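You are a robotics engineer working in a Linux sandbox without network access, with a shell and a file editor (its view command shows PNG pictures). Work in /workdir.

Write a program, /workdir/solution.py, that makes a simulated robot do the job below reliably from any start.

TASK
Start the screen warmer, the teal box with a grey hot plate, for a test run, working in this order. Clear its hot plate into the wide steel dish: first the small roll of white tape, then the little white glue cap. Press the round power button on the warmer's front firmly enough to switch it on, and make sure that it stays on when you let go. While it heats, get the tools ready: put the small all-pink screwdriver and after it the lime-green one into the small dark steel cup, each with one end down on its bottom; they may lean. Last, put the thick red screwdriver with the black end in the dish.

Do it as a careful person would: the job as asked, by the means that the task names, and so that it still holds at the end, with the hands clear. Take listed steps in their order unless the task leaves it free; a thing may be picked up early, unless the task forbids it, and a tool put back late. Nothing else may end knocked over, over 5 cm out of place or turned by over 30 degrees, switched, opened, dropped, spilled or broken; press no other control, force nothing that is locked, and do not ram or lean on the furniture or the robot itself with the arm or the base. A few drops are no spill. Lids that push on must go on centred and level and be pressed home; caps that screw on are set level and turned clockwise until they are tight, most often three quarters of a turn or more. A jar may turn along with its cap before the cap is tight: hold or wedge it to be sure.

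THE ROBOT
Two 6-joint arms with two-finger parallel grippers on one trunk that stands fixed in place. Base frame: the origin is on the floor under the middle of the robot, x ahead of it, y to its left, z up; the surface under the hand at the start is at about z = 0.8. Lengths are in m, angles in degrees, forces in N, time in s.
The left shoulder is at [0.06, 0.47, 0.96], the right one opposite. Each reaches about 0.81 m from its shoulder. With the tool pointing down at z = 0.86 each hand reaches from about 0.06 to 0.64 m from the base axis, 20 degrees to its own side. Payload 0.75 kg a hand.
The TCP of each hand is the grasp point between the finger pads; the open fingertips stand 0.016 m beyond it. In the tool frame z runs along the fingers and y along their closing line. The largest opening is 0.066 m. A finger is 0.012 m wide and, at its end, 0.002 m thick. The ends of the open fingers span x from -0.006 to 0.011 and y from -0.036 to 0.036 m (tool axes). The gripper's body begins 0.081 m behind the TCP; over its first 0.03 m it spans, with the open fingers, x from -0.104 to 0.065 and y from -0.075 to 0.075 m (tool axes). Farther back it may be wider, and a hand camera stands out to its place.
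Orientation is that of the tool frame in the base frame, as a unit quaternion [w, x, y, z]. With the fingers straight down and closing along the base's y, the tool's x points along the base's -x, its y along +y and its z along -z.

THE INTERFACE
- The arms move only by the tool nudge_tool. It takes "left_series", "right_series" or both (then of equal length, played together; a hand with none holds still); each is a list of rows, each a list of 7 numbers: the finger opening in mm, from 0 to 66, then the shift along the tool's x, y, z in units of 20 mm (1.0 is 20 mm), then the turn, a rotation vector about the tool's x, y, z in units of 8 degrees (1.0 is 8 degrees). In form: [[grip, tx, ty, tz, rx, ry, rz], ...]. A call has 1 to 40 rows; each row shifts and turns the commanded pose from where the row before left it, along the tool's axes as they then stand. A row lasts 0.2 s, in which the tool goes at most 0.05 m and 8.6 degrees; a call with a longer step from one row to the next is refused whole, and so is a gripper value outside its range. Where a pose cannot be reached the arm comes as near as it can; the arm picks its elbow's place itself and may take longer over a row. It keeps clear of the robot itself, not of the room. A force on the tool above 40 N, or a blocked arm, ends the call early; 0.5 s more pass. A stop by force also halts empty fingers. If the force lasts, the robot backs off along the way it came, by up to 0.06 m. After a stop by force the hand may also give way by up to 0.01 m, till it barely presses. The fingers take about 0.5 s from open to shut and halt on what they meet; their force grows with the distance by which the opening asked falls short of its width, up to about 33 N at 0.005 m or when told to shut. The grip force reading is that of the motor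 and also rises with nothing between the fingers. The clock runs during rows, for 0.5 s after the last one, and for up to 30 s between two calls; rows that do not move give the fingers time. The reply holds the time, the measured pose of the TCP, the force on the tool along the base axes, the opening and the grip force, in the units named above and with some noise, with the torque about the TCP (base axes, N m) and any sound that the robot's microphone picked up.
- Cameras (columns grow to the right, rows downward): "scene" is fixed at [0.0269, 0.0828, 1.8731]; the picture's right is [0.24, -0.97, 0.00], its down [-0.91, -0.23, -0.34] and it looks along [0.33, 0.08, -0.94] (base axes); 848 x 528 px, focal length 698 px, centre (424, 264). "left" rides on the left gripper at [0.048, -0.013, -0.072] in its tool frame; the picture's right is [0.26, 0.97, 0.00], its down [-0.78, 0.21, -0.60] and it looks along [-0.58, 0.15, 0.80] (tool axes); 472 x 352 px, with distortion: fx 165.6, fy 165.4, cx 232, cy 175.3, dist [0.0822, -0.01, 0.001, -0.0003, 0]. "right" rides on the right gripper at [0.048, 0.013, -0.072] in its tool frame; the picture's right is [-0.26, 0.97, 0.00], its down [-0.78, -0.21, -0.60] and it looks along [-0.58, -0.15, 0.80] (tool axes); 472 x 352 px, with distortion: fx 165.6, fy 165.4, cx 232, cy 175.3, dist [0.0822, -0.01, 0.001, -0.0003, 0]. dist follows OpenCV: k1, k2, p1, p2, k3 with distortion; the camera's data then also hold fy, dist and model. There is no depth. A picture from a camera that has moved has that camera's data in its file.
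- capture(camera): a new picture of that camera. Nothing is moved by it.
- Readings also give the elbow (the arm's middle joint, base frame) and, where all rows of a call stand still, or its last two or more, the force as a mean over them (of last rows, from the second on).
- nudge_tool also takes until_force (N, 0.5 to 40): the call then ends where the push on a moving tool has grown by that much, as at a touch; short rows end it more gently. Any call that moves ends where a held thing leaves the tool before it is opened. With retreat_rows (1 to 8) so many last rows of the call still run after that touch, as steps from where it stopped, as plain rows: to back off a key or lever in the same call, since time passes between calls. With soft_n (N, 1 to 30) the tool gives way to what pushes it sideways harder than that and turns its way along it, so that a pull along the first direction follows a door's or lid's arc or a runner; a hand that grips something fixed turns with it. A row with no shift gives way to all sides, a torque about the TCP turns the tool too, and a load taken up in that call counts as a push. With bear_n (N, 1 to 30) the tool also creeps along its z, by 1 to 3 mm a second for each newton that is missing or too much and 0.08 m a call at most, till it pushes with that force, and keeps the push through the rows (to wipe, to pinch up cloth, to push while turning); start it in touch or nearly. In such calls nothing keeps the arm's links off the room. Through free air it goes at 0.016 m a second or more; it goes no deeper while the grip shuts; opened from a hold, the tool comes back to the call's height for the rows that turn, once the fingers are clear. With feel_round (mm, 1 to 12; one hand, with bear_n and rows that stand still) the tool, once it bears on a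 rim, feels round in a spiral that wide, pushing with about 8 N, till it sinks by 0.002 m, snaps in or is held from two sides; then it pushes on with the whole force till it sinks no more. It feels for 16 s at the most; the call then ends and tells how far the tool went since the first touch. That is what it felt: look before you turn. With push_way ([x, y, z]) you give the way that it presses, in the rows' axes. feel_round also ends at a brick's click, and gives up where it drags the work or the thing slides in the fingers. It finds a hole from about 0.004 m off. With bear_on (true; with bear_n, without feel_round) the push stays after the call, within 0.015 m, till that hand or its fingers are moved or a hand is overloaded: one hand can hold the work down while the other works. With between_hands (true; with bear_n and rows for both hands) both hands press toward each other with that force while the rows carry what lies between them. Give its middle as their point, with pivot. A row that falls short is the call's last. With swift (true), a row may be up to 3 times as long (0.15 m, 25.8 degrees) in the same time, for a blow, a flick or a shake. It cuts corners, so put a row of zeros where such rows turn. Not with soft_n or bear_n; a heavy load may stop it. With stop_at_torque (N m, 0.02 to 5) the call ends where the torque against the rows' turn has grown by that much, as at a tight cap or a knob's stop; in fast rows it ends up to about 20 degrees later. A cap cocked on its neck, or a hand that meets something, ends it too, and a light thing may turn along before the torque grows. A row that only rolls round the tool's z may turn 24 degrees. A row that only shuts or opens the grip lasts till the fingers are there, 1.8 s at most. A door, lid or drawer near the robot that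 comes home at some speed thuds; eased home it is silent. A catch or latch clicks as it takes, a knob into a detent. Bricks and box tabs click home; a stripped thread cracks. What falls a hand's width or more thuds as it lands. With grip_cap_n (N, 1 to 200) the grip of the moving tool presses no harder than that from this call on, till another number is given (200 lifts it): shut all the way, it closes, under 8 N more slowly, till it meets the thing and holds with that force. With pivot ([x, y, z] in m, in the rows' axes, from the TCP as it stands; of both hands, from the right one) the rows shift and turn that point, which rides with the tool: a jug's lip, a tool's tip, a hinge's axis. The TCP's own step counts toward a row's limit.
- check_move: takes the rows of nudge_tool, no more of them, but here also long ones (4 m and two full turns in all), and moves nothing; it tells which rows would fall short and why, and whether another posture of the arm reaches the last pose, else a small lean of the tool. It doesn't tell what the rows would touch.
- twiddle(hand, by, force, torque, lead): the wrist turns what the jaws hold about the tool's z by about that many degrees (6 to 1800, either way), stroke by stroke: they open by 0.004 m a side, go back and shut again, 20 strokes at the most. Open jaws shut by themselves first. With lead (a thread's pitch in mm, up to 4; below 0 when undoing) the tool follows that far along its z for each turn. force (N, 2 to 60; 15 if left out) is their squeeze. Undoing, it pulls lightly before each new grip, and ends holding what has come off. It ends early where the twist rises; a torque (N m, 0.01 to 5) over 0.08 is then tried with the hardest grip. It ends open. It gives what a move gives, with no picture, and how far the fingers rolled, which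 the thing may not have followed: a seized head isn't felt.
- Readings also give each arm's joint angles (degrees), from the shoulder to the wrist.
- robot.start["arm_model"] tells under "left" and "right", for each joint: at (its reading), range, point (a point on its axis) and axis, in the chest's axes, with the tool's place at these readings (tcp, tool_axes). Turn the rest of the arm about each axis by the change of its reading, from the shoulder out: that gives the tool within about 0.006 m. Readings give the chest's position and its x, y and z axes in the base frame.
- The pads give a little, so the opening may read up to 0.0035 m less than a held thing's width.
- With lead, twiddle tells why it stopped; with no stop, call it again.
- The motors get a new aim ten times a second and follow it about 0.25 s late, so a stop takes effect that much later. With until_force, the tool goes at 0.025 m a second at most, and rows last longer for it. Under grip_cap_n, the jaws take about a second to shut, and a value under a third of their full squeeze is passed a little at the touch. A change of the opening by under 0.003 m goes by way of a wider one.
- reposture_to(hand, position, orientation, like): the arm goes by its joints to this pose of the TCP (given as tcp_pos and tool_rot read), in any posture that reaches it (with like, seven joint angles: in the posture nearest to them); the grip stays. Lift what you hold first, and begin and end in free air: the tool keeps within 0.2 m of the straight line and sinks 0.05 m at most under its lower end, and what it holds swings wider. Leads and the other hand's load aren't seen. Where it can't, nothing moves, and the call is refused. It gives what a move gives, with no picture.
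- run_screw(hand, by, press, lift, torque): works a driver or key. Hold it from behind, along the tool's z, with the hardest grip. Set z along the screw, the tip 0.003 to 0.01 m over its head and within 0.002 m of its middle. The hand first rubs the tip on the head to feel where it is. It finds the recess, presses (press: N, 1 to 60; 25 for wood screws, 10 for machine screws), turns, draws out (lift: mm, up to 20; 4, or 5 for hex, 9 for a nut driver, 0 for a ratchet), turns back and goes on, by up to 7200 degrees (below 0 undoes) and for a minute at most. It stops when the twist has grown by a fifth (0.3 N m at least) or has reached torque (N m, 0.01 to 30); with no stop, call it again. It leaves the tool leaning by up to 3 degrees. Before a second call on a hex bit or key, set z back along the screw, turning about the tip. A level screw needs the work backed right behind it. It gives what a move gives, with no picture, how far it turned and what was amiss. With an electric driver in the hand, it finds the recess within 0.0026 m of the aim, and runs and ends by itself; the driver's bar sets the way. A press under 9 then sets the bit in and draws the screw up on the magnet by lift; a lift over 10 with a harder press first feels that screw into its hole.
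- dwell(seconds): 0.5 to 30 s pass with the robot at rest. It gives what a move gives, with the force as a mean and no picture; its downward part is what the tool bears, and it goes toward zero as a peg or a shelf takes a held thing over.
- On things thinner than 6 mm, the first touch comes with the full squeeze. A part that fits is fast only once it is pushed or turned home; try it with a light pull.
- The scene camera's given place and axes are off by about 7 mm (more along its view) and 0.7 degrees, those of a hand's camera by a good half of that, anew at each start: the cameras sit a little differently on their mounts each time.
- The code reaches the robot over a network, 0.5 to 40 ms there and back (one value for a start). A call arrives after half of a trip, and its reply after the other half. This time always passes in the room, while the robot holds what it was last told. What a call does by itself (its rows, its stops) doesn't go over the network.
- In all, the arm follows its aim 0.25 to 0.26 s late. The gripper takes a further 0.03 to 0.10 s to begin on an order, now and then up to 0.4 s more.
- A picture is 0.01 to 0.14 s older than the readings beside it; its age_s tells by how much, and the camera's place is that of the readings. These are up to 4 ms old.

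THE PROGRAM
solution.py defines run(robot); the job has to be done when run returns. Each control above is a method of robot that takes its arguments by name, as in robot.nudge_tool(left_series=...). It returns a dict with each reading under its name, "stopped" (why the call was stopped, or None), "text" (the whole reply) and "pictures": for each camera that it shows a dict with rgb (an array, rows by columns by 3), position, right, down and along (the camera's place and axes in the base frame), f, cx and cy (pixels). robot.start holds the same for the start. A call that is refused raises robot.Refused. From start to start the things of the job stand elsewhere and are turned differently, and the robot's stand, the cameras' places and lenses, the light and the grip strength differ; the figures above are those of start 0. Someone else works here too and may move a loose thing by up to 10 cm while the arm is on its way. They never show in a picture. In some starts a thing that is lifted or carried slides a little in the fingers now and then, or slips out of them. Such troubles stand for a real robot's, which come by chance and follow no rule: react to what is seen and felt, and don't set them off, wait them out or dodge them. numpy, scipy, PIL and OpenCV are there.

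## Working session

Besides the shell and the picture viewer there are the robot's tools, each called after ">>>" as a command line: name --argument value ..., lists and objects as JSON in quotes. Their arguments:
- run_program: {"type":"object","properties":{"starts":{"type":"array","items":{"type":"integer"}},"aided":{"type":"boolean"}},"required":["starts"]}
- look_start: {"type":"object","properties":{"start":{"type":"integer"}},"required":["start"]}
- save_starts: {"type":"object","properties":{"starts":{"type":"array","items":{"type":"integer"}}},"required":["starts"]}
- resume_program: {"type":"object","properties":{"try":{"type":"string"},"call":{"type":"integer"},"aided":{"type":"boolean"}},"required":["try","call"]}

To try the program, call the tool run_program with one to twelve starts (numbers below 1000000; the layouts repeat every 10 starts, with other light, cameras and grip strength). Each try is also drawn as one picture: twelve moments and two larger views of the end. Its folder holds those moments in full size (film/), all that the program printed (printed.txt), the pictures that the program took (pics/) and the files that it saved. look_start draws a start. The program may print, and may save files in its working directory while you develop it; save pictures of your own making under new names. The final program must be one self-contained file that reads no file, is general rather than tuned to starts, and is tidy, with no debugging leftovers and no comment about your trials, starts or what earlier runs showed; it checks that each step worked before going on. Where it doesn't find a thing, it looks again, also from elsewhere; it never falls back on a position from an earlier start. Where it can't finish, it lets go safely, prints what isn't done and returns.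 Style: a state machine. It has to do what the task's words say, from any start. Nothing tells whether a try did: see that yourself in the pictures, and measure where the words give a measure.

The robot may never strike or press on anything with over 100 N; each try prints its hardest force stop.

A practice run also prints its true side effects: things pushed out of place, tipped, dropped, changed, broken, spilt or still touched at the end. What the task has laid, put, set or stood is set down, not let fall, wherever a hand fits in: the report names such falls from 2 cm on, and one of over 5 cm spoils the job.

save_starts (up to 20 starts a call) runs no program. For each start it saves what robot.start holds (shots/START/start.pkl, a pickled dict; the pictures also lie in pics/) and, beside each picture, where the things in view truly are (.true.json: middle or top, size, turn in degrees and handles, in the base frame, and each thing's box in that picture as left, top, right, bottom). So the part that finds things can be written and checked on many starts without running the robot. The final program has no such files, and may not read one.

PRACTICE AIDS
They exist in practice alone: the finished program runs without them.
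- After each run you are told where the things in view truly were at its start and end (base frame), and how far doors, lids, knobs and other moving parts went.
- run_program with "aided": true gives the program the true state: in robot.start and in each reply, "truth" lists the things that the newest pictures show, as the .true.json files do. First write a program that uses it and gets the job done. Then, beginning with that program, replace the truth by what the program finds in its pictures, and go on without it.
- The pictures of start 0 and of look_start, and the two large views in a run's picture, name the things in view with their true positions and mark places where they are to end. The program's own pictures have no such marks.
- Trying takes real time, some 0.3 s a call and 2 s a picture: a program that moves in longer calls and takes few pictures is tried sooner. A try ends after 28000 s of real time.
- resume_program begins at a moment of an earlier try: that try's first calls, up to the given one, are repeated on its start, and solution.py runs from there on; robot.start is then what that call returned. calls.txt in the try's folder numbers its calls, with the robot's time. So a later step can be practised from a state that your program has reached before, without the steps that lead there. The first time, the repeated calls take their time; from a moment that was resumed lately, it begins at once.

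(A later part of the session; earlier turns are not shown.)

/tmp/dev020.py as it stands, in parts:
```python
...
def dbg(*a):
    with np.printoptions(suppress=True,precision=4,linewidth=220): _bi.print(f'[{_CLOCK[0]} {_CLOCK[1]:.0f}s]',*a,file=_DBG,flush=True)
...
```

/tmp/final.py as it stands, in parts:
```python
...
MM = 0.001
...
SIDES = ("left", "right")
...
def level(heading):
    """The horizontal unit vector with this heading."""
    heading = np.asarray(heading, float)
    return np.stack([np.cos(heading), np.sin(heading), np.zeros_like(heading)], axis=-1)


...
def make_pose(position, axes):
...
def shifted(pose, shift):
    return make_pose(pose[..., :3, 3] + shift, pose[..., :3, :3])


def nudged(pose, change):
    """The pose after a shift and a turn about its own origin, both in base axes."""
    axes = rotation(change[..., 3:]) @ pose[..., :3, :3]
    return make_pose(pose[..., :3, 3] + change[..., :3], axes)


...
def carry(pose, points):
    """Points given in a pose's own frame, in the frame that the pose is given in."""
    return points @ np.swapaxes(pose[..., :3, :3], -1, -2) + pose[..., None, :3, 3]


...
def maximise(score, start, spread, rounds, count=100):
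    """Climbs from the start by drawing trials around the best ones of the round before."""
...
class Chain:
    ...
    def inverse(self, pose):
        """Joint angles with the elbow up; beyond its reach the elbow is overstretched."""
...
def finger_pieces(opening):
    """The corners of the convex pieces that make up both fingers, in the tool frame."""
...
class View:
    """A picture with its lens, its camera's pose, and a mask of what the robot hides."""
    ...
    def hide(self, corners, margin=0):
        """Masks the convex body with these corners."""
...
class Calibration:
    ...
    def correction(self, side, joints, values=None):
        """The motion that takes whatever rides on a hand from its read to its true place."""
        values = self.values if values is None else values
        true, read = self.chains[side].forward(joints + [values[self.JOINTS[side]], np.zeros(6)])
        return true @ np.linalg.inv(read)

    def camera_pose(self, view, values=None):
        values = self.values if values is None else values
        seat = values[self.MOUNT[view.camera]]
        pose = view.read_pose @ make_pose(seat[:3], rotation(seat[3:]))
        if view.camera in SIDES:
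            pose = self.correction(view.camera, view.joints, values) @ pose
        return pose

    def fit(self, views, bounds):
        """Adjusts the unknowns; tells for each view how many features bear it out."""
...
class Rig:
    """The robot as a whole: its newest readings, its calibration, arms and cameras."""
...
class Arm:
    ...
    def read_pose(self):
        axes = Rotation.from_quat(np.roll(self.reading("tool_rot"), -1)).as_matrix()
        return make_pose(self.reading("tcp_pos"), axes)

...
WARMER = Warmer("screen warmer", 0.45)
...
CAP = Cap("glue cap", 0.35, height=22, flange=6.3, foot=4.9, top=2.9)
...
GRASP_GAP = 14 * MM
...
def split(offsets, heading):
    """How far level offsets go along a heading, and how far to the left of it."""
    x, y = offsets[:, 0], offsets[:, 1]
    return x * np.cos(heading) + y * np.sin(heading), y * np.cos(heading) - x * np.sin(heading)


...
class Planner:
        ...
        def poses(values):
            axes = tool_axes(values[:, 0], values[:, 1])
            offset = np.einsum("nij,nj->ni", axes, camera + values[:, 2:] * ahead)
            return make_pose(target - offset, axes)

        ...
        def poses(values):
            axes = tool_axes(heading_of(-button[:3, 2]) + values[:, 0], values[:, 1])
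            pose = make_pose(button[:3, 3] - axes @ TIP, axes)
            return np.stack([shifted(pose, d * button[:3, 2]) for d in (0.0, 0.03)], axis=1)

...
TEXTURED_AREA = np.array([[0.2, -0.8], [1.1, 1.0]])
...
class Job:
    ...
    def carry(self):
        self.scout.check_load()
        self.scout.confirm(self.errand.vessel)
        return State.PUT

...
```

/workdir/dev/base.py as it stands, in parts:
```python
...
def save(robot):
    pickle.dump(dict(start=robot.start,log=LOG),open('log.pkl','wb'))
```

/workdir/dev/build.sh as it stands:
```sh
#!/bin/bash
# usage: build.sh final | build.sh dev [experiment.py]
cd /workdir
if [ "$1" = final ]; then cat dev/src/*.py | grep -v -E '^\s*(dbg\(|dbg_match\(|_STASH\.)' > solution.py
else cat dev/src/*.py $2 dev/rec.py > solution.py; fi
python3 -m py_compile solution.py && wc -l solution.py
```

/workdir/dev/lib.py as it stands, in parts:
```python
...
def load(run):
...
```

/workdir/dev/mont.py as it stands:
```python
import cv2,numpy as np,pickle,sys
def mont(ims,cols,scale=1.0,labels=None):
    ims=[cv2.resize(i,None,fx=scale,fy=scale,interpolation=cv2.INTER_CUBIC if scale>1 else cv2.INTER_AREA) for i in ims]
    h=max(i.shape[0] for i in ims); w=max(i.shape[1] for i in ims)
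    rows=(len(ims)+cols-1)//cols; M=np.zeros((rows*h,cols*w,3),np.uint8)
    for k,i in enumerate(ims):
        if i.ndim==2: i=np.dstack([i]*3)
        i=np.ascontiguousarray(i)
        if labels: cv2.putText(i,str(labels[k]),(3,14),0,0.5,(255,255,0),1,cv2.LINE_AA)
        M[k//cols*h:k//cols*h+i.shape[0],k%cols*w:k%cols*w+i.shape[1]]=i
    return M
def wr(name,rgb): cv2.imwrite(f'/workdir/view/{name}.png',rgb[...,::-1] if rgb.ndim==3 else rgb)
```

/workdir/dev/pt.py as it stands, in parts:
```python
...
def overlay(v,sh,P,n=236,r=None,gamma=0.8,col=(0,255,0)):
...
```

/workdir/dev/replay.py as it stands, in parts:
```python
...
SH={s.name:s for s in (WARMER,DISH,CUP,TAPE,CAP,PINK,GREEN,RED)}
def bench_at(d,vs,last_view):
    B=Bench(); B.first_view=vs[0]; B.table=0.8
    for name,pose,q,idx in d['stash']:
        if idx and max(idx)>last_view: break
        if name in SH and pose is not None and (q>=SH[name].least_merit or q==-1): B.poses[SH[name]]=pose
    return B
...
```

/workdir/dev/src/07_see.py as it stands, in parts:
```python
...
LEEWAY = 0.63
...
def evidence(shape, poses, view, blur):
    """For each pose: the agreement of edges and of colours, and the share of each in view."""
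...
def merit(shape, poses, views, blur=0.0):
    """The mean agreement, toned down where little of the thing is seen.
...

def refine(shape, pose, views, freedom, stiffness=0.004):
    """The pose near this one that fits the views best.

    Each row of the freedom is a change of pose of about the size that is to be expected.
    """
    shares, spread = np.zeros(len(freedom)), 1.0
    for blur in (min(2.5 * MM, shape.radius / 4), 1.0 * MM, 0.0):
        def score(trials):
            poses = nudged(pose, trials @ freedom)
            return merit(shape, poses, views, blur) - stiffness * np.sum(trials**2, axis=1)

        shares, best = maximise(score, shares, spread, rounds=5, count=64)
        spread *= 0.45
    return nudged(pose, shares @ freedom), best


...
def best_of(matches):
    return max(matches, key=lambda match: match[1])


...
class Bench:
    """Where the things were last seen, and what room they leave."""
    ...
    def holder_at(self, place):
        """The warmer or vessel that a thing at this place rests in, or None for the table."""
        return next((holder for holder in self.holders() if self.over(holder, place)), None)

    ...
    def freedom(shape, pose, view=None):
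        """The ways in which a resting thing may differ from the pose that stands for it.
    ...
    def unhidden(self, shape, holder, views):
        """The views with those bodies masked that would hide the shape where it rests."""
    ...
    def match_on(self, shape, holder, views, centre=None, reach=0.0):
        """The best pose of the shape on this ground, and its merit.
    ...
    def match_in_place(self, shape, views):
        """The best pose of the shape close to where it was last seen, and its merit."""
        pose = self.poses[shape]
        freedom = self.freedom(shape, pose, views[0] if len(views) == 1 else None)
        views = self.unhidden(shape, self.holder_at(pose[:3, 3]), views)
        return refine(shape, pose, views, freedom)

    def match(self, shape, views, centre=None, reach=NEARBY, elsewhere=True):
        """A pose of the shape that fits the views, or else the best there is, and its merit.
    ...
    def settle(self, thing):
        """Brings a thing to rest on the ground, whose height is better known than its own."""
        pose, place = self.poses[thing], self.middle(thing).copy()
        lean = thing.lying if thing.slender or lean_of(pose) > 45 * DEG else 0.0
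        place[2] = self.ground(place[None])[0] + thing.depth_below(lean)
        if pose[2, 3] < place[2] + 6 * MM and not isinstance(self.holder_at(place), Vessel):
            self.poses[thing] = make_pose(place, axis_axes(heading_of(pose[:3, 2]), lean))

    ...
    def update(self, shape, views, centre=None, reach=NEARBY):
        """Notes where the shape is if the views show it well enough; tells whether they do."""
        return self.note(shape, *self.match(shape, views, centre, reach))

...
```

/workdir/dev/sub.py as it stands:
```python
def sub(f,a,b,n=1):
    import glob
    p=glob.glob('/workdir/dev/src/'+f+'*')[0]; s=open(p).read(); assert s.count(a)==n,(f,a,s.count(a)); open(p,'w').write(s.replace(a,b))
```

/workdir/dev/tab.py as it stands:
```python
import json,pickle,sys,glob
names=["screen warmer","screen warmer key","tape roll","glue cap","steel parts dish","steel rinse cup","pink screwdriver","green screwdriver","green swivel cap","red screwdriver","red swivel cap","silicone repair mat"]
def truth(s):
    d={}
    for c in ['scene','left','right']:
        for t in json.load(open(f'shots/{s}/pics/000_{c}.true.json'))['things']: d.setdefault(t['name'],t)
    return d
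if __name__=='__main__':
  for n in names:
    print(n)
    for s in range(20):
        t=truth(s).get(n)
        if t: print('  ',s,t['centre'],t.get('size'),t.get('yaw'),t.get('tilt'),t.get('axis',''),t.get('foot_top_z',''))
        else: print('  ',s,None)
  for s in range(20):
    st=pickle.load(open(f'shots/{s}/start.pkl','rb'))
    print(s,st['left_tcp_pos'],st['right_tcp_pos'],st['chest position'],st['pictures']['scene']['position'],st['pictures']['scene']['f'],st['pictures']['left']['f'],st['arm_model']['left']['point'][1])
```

```bash
cd /workdir && cat > dev/frompics.py <<'EOF'
# rebuilds calibrated views of a run from its pics folder (no recorder needed)
exec(open('/workdir/dev/lib.py').read())
exec(open('/workdir/dev/pt.py').read())
from PIL import Image
def frompics(run,st,openings={}):
    start=pickle.load(open(f'/workdir/shots/{st}/start.pkl','rb'))
    class Rb: pass
    Rb.start=start
    rig=Rig(Rb); mount={s:np.linalg.inv(rig.arms[s].read_pose())@View(s,start['pictures'][s]).read_pose for s in SIDES}
    vs={}
    for f in sorted(glob.glob(f'/workdir/runs/{run}/pics/*.json')):
        n,cam=f.split('/')[-1][:-5].split('_'); n=int(n)
        if n==0 or 'true' in cam: continue
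        p=json.load(open(f)); p['rgb']=np.array(Image.open(f[:-4]+'png'))
        v=View(cam,p); v.index=n
        if cam in SIDES:
            tool=v.read_pose@np.linalg.inv(mount[cam]); v.tool=tool
            v.joints=rig.arms[cam].chain.inverse(tool)
            for c in finger_pieces(openings.get(n,0.066)): v.hide(carry(tool,c),margin=3)
        vs[n]=v
    first=list(vs.values())[:17]
    rig.calibration.fit(first,TEXTURED_AREA)
    for v in vs.values(): v.pose=rig.calibration.camera_pose(v)
    return rig,vs
EOF
cat > dev/t20.py <<'EOF'
exec(open('/workdir/dev/frompics.py').read())
F=[124,126,144,146,163,166,184,187]
op=2*CAP.radius+GRASP_GAP
print(op)
rig,vs=frompics('027_start388',388,{n:op for n in F})
print(rig.calibration.values/rig.calibration.SPREAD)
B=Bench(); B.first_view=vs[4]; B.table=0.8
B.update(WARMER,list(vs.values())[:17],np.array([.39,.65,.842]),0.03); print(B.poses[WARMER][:3,3])
ims=[]
for grp,fol in (((115,118,119),(124,126)),((136,138,139),(144,146)),((156,158,159),(163,166)),((176,178,179),(184,187))):
    B.poses.pop(CAP,None)
    pose,q=B.match_on(CAP,WARMER,[vs[i] for i in grp]); B.poses[CAP]=pose; print(grp,pose[:3,3],pose[:3,2],q); B.settle(CAP)
    for n in fol:
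        p,q=B.match_in_place(CAP,[vs[n]]); print('  ',n,q,(p-B.poses[CAP])[:3,3]/MM,evidence(CAP,p[None],vs[n],0)[...,0].round(2).tolist())
        ims.append(overlay(vs[n],CAP,p,r=0.03))
        if q>LEEWAY*CAP.least_merit: B.poses[CAP]=p
wr(mont(ims,4),'/workdir/view/a.png') if False else Image.fromarray(np.vstack([np.hstack(ims[0::2]),np.hstack(ims[1::2])])).save('/workdir/view/a.png')
pickle.dump({n:{k:x for k,x in vs[n].__dict__.items()} for n in vs if 110<n<190},open('/workdir/dev/v388.pkl','wb'))
EOF
python3 dev/t20.py
```

```text
0.0266
[ 1.1964 -0.108   0.3344 -0.8694 -0.5204  0.5006  0.8071  0.4741 -1.6    -0.9567  0.5441  0.2365 -0.6118  0.5737 -0.5894  0.1254  0.4684 -1.5233  0.7221  0.7821 -0.551   0.1998  0.0021 -0.3313
 -0.3297  0.5389 -0.438   0.2326  1.241   1.1079 -0.1226]
[0.3952 0.6496 0.8403]
(115, 118, 119) [0.4248 0.6413 0.8933] [0. 0. 1.] 0.4673312768093827
   124 0.6188674509035447 [-0.1306  0.4272 -0.5983] [[0.44, 0.96], [1.0, 1.0]]
   126 0.45164220591187076 [-0.1696 -0.233   0.0409] [[0.45, 0.55], [1.0, 1.0]]
(136, 138, 139) [0.4247 0.6415 0.8921] [0. 0. 1.] 0.38416915076517744
   144 0.5739983347062758 [-0.3439 -0.1642 -0.25  ] [[0.43, 0.87], [1.0, 1.0]]
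   146 0.4165155406270947 [-0.205   0.0896 -0.4326] [[0.41, 0.51], [1.0, 1.0]]
(156, 158, 159) [0.4247 0.6413 0.8927] [0. 0. 1.] 0.3858368678098122
   163 0.6203176589817283 [-0.1944  0.2831 -0.5291] [[0.43, 0.98], [1.0, 1.0]]
   166 0.44191196853201936 [-0.1651  0.051  -0.3258] [[0.42, 0.56], [1.0, 1.0]]
(176, 178, 179) [0.4249 0.6413 0.8922] [0. 0. 1.] 0.3863740497068215
   184 0.6233104703486142 [-0.5668  0.0009 -0.6885] [[0.43, 0.98], [1.0, 1.0]]
   187 0.4464462259578531 [ 0.0488  0.1967 -0.1815] [[0.43, 0.56], [1.0, 1.0]]
```

View /workdir/view/a.png

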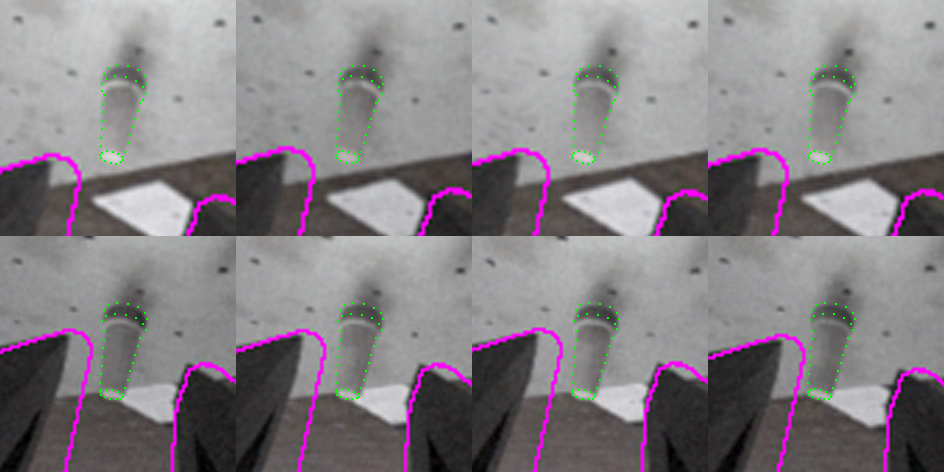

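```bash
cd /workdir && sed -n 108,195p runs/027_start388/calls.txt | tr '\n' ';'; grep -n "GRASP_GAP\|HOVER\|RELEASE_GAP" dev/src/08* | head
```

```text
108 269.9 s nudge_tool;109 269.9 s capture;110 272.5 s nudge_tool;111 273.4 s nudge_tool;112 274.8 s nudge_tool;113 274.8 s capture;114 279.3 s nudge_tool;115 279.3 s capture;116 279.3 s capture;117 291.8 s nudge_tool;118 292.8 s nudge_tool;119 295.5 s nudge_tool;120 295.5 s capture;121 297.7 s nudge_tool;122 297.7 s capture;123 299.3 s dwell;124 300.3 s nudge_tool;125 301.4 s nudge_tool;126 302.5 s nudge_tool;127 304.7 s nudge_tool;128 304.7 s capture;129 307.2 s nudge_tool;130 308.2 s nudge_tool;131 309.5 s nudge_tool;132 309.5 s capture;133 314.0 s nudge_tool;134 314.1 s capture;135 314.1 s capture;136 326.7 s nudge_tool;137 327.6 s nudge_tool;138 330.4 s nudge_tool;139 330.4 s capture;140 332.6 s nudge_tool;141 332.6 s capture;142 334.2 s dwell;143 335.1 s nudge_tool;144 336.2 s nudge_tool;145 337.4 s nudge_tool;146 339.5 s nudge_tool;147 339.6 s capture;148 342.1 s nudge_tool;149 343.1 s nudge_tool;150 344.4 s nudge_tool;151 344.4 s capture;152 348.9 s nudge_tool;153 348.9 s capture;154 349.0 s capture;155 361.7 s nudge_tool;156 362.7 s nudge_tool;157 365.4 s nudge_tool;158 366.3 s nudge_tool;159 366.4 s capture;160 368.6 s nudge_tool;161 368.6 s capture;162 370.6 s nudge_tool;163 372.7 s nudge_tool;164 373.6 s nudge_tool;165 375.8 s nudge_tool;166 377.9 s nudge_tool;167 384.2 s nudge_tool;168 384.2 s capture;169 384.3 s capture;170 391.0 s nudge_tool;171 391.0 s capture;172 392.0 s nudge_tool;173 392.9 s nudge_tool;174 395.1 s nudge_tool;175 396.0 s nudge_tool;176 397.9 s nudge_tool;177 400.1 s nudge_tool;178 401.0 s nudge_tool;179 403.2 s nudge_tool;180 404.1 s nudge_tool;181 405.9 s nudge_tool;182 409.0 s nudge_tool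;183 415.4 s nudge_tool;184 416.3 s nudge_tool;185 417.8 s nudge_tool;186 417.9 s capture;187 426.6 s nudge_tool;188 428.7 s nudge_tool;189 428.7 s capture;190 428.8 s capture;191 431.2 s capture;192 439.8 s nudge_tool;193 439.8 s capture;194 442.0 s nudge_tool;195 442.1 s capture;6:HOVER = 55 * MM
7:GRASP_GAP = 14 * MM
8:RELEASE_GAP = 8 * MM
282:        tips = carry(tool, hand_skin(round(self.opening(GRASP_GAP), 3))[0])
361:        stops, opening = self.place_stops(placements, held), self.opening(RELEASE_GAP)
373:            cost = planner.strain(np.stack([tools, backed(tools, HOVER)], axis=1))
384:            stops = np.stack([backed(tools, s * HOVER) for s in (0, 0.4, 1)], axis=1)
385:            cost = planner.crowding(stops, self.opening(GRASP_GAP), thing)
386:            cost += planner.pinching(tools, self.opening(GRASP_GAP), thing)
```

```bash
cd /workdir && grep -n "def maximise" -A22 dev/src/02* && cat > dev/t21.py <<'EOF'
exec(open('/workdir/dev/frompics.py').read())
F=[124,126,144,146,163,166,184,187]
rig,vs=frompics('027_start388',388)
for n in F:
    v=vs[n]; v.clear[:]=1; tool=rig.calibration.correction('left',v.joints)@v.tool
    for c in finger_pieces(0.0266): v.hide(carry(tool,c),margin=3)
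    print(n,tool[:3,3],tool[:3,2])
pickle.dump({n:{k:x for k,x in vs[n].__dict__.items()} for n in vs if n<190},open('/workdir/dev/v388.pkl','wb'))
B=Bench(); B.first_view=vs[4]; B.table=0.8
B.update(WARMER,list(vs.values())[:17],np.array([.39,.65,.842]),0.03); print(B.poses[WARMER][:3,3])
P=make_pose((0.4247,0.6413,0.8933),np.eye(3)); r=np.random.default_rng(0); ims=[]
for n in F:
    out=[]
    for k in range(16):
        B.poses[CAP]=shifted(P,r.normal(0,1*MM,3)); p,q=B.match_in_place(CAP,[vs[n]]); out.append((q,p))
    print(n,np.sort([o[0] for o in out]).round(2))
    ims.append(overlay(vs[n],CAP,min(out,key=lambda o:o[0])[1],r=0.03))
Image.fromarray(np.vstack([np.hstack(ims[0::2]),np.hstack(ims[1::2])])).save('/workdir/view/a.png')
EOF
python3 dev/t21.py
```

```text
98:def maximise(score, start, spread, rounds, count=100):
99-    """Climbs from the start by drawing trials around the best ones of the round before."""
100-    random = np.random.default_rng(0)
101-    best = mean = np.asarray(start, float)
102-    covariance = np.diag(np.broadcast_to(spread, best.shape) ** 2.0)
103-    for _ in range(rounds):
104-        trials = np.vstack([best, random.multivariate_normal(mean, covariance, count)])
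105-        scores = score(trials)
106-        elite = trials[np.argsort(-scores)[: count // 8]]
107-        steps = elite - mean
108-        covariance = 0.3 * covariance + 0.7 * steps.T @ steps / len(steps)
109-        best, mean = elite[0], elite.mean(axis=0)
110-    return best, scores.max()
111-
112-
113-class Chain:
114-    """Kinematics of one arm: waist, shoulder, elbow and a spherical wrist."""
115-
116-    def __init__(self, model, chest):
117-        self.used = [i for i, (low, high) in enumerate(model["range"]) if high > low]
118-        self.limits = np.take(model["range"], self.used, axis=0) * DEG
119-        self.axes = unit(np.take(model["axis"], self.used, axis=0)) @ chest[:3, :3].T
120-        self.points = carry(chest, np.take(model["point"], self.used, axis=0))
124 [0.3974 0.6682 0.9453] [ 0.4393 -0.4428 -0.7816]
126 [0.4117 0.654  0.9171] [ 0.4362 -0.445  -0.7822]
144 [0.3962 0.6676 0.9445] [ 0.4359 -0.4397 -0.7853]
146 [0.4111 0.6533 0.9172] [ 0.435  -0.445  -0.7828]
163 [0.396  0.6677 0.9447] [ 0.4379 -0.4415 -0.7831]
166 [0.4108 0.6539 0.9169] [ 0.4392 -0.4445 -0.7807]
184 [0.3972 0.6676 0.9438] [ 0.4344 -0.4448 -0.7832]
187 [0.412  0.6553 0.9183] [ 0.4391 -0.4421 -0.7821]
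[0.3952 0.6496 0.8403]
124 [0.61 0.61 0.62 0.62 0.62 0.62 0.62 0.62 0.62 0.62 0.62 0.62 0.62 0.62 0.62 0.62]
126 [0.04 0.04 0.04 0.05 0.06 0.06 0.06 0.07 0.08 0.11 0.13 0.14 0.15 0.16 0.43 0.45]
144 [0.57 0.57 0.57 0.57 0.57 0.57 0.57 0.57 0.57 0.57 0.57 0.57 0.57 0.57 0.57 0.58]
146 [0.1  0.1  0.11 0.13 0.14 0.15 0.15 0.15 0.15 0.15 0.15 0.15 0.15 0.15 0.16 0.17]
163 [0.61 0.61 0.62 0.62 0.62 0.62 0.62 0.62 0.62 0.62 0.62 0.62 0.62 0.62 0.63 0.63]
166 [0.09 0.09 0.09 0.09 0.1  0.11 0.11 0.11 0.16 0.17 0.17 0.18 0.43 0.44 0.45 0.45]
184 [0.61 0.62 0.62 0.62 0.62 0.62 0.62 0.62 0.62 0.62 0.62 0.62 0.62 0.62 0.63 0.63]
187 [0.1  0.1  0.11 0.11 0.12 0.12 0.12 0.12 0.13 0.13 0.13 0.13 0.13 0.14 0.15 0.15]
```

View /workdir/view/a.png

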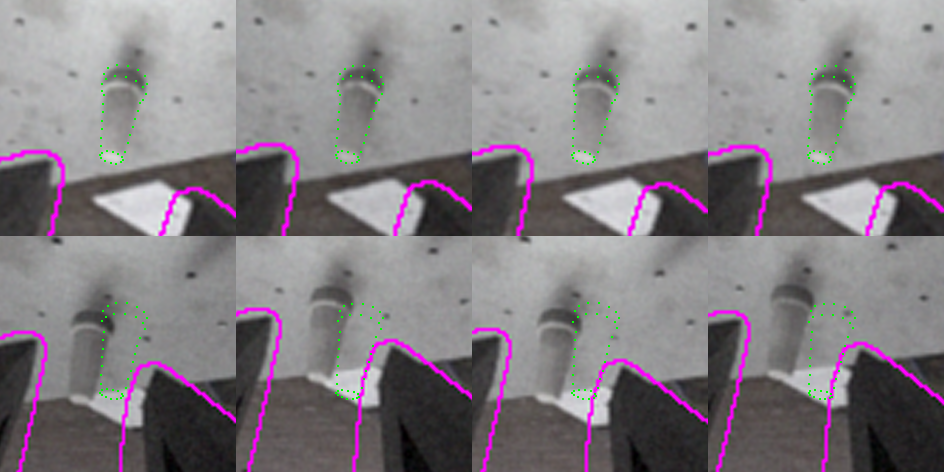

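```bash
cd /workdir && cat > dev/t22.py <<'EOF'
exec(open('/workdir/dev/frompics.py').read())
D=pickle.load(open('/workdir/dev/v388.pkl','rb')); vs={}
for n,d in D.items(): v=View.__new__(View); v.__dict__.update(d); vs[n]=v
P=make_pose((0.4247,0.6413,0.8933),np.eye(3))
def climb(shape,pose,views,freedom,shares,spread,blur):
    return maximise(lambda t: merit(shape,nudged(pose,t@freedom),views,blur)-0.004*np.sum(t**2,axis=1),shares,spread,rounds=5,count=64)
for n in (126,146,166,187):
    for sig in (0.5,1,2):
        r=np.random.default_rng(0); res=[]
        for k in range(16):
            p=shifted(P,r.normal(0,sig*MM,3)); f=Bench.freedom(CAP,p,vs[n]); V=[vs[n]]
            a=refine(CAP,p,V,f)[1]; b=refine(CAP,p,V,f/4)[1]
            c=climb(CAP,p,V,f,np.zeros(2),0.45,0)[1]
            s,_=climb(CAP,p,V,f,np.zeros(2),1,1.6*MM)
            res.append((a,max(a,b),max(a,c),np.linalg.norm(s)*3))
        res=np.array(res); print(n,sig,(res[:,:3]>0.35).sum(0),'coarse stage shift mm',np.median(res[:,3]).round(1))
EOF
python3 dev/t22.py
```

```text
126 0.5 [ 0 16 16] coarse stage shift mm 8.4
126 1 [ 1 16 16] coarse stage shift mm 8.7
126 2 [ 0 11 15] coarse stage shift mm 9.3
146 0.5 [ 0 16 16] coarse stage shift mm 7.4
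146 1 [ 0 16 16] coarse stage shift mm 7.6
146 2 [ 0 10 14] coarse stage shift mm 7.9
166 0.5 [ 0 16 16] coarse stage shift mm 7.9
166 1 [ 3 16 16] coarse stage shift mm 7.1
166 2 [ 2 10 14] coarse stage shift mm 7.4
187 0.5 [ 0 16 16] coarse stage shift mm 9.8
187 1 [ 0 14 16] coarse stage shift mm 10.0
187 2 [ 0 11 14] coarse stage shift mm 9.0
```

```bash
cd /workdir && grep -n "refine(" dev/src/* && cat > /tmp/ed.py <<'EOF'
exec(open('/workdir/dev/sub.py').read())
sub('07','''def refine(shape, pose, views, freedom, stiffness=0.004):
    """The pose near this one that fits the views best.

    Each row of the freedom is a change of pose of about the size that is to be expected.
    """
    shares, spread = np.zeros(len(freedom)), 1.0
    for blur in (min(2.5 * MM, shape.radius / 4), 1.0 * MM, 0.0):
        def score(trials):
            poses = nudged(pose, trials @ freedom)
            return merit(shape, poses, views, blur) - stiffness * np.sum(trials**2, axis=1)

        shares, best = maximise(score, shares, spread, rounds=5, count=64)
        spread *= 0.45
    return nudged(pose, shares @ freedom), best
''','''def refine(shape, pose, views, freedom, coarse=True):
    """The pose near this one that fits the views best.

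    Each row of the freedom is a change of pose of about the size that is to be expected.
    A coarse search begins in blurred pictures: it reaches farther, but may be led astray.
    """
    blurs = (min(2.5 * MM, shape.radius / 4), 1.0 * MM, 0.0) if coarse else (0.0,)
    shares, spread = np.zeros(len(freedom)), 1.0 if coarse else 0.45
    for blur in blurs:
        def score(trials):
            poses = nudged(pose, trials @ freedom)
            return merit(shape, poses, views, blur) - 0.004 * np.sum(trials**2, axis=1)

        shares, best = maximise(score, shares, spread, rounds=5, count=64)
        spread *= 0.45
    return nudged(pose, shares @ freedom), best
''')
sub('07','''        return refine(shape, pose, views, freedom)

    def match(self''','''        return best_of(refine(shape, pose, views, freedom, coarse) for coarse in (True, False))

    def match(self''')
EOF
python3 /tmp/ed.py
ls -d runs/02[0-58]_* | tr '\n' ' '
cat > dev/t23.py <<'EOF'
exec(open('/workdir/dev/replay.py').read())
import re
R=collections.defaultdict(list); r=np.random.default_rng(1)
for run in sys.argv[1:]:
    d,vs,rig=load(run); txt=open(glob.glob(f'/workdir/runs/{run}*/dbg.txt')[0]).read()
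    for name,idx in re.findall(r'follow ([a-z\- ]+) [\-\d.]+ \[.*\] (\d+)',txt):
        idx=int(idx); sh=SH[name]; v=vs[idx]
        st=[s for s in d['stash'] if s[0]==name and s[3]==[idx]]
        if not st or st[0][2]<0.25: continue
        B=bench_at(d,vs,idx); P=st[0][1]
        for kind in ('true','false','false'):
            p=shifted(P,r.normal(0,MM,3)) if kind=='true' else shifted(P,level(r.uniform(0,6.3))*r.uniform(0.03,0.06))
            V=B.unhidden(sh,B.holder_at(p[:3,3]),[v]); f=B.freedom(sh,p,v)
            a=refine(sh,p,V,f); b=refine(sh,p,V,f,False); c=best_of([a,b])
            R[name,kind].append((a[1],c[1],np.linalg.norm(a[0][:3,3]-c[0][:3,3])/MM))
for (name,kind),x in sorted(R.items()):
    x=np.array(x); thr=SH[name].least_merit*(LEEWAY if name=='glue cap' else 1)
    print(name,kind,len(x),'thr',round(thr,2),'pass old/new',(x[:,:2]>thr).sum(0),'min',x[:,:2].min(0).round(2),'max',x[:,:2].max(0).round(2),'shift max',x[:,2].max().round(1))
EOF
time python3 dev/t23.py $(ls -d runs/02[0-58]_start* | sed 's#runs/##')
```

```text
dev/src/07_see.py:97:def refine(shape, pose, views, freedom, stiffness=0.004):
dev/src/07_see.py:149:        matches.append(refine(shape, seed, views, freedom(shape, seed)))
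dev/src/07_see.py:164:    old, old_merit = refine(shape, tool @ held, [view], freedom / 2)
dev/src/07_see.py:347:        return refine(shape, pose, views, freedom)
runs/020_start217 runs/020_start218 runs/020_start240 runs/020_start242 runs/020_start244 runs/020_start249 runs/021_start250 runs/021_start251 runs/021_start253 runs/021_start255 runs/021_start256 runs/021_start258 runs/022_start250 runs/022_start262 runs/022_start264 runs/022_start267 runs/023_start270 runs/023_start271 runs/023_start273 runs/023_start275 runs/023_start276 runs/024_start280 runs/024_start281 runs/024_start282 runs/024_start285 runs/024_start287 runs/025_start270 runs/025_start271 runs/025_start275 runs/025_start293 runs/025_start294 runs/028_start388 glue cap false 160 thr 0.22 pass old/new [2 2] min [-0.05 -0.05] max [0.34 0.34] shift max 9.8
glue cap true 80 thr 0.22 pass old/new [80 80] min [0.44 0.44] max [0.76 0.76] shift max 0.1
lime-green screwdriver false 158 thr 0.36 pass old/new [5 5] min [0.01 0.02] max [0.44 0.44] shift max 9.0
lime-green screwdriver true 79 thr 0.36 pass old/new [79 79] min [0.46 0.46] max [0.72 0.72] shift max 0.1
pink screwdriver false 162 thr 0.38 pass old/new [14 14] min [-0.01 -0.01] max [0.49 0.49] shift max 12.8
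pink screwdriver true 81 thr 0.38 pass old/new [79 79] min [0.29 0.29] max [0.71 0.71] shift max 1.8
red screwdriver false 132 thr 0.28 pass old/new [4 4] min [-0.01  0.02] max [0.36 0.36] shift max 8.9
red screwdriver true 66 thr 0.28 pass old/new [66 66] min [0.44 0.44] max [0.59 0.59] shift max 1.8
steel cup false 144 thr 0.29 pass old/new [0 0] min [0.01 0.02] max [0.22 0.22] shift max 19.9
steel cup true 72 thr 0.29 pass old/new [72 72] min [0.38 0.38] max [0.68 0.68] shift max 0.1
steel dish false 204 thr 0.3 pass old/new [0 0] min [-0.04 -0.04] max [0.21 0.21] shift max 15.9
steel dish true 102 thr 0.3 pass old/new [102 102] min [0.43 0.43] max [0.66 0.66] shift max 0.1
tape roll false 152 thr 0.35 pass old/new [0 0] min [-0. -0.] max [0.3  0.31] shift max 11.0
tape roll true 76 thr 0.35 pass old/new [76 76] min [0.45 0.45] max [0.75 0.75] shift max 0.0
real	1m22.588s
user	1m18.371s
sys	0m3.533s
```

```bash
cd /workdir && bash dev/build.sh final && diff solution.py dev/final_026.py.txt; cp solution.py dev/final_029.py.txt; python3 -m pyflakes solution.py 2>&1 | head; awk 'length>100' solution.py | wc -l; grep -n "dbg\|_STASH\|open(" solution.py | head
```

```text
2394 solution.py
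1158c1158
< def refine(shape, pose, views, freedom, coarse=True):
---
> def refine(shape, pose, views, freedom, stiffness=0.004):
1162d1161
<     A coarse search begins in blurred pictures: it reaches farther, but may be led astray.
1164,1166c1163,1164
<     blurs = (min(2.5 * MM, shape.radius / 4), 1.0 * MM, 0.0) if coarse else (0.0,)
<     shares, spread = np.zeros(len(freedom)), 1.0 if coarse else 0.45
<     for blur in blurs:
---
>     shares, spread = np.zeros(len(freedom)), 1.0
>     for blur in (min(2.5 * MM, shape.radius / 4), 1.0 * MM, 0.0):
1169c1167
<             return merit(shape, poses, views, blur) - 0.004 * np.sum(trials**2, axis=1)
---
>             return merit(shape, poses, views, blur) - stiffness * np.sum(trials**2, axis=1)
1405c1403
<         return best_of(refine(shape, pose, views, freedom, coarse) for coarse in (True, False))
---
>         return refine(shape, pose, views, freedom)
python3.13: No module named pyflakes
0
```

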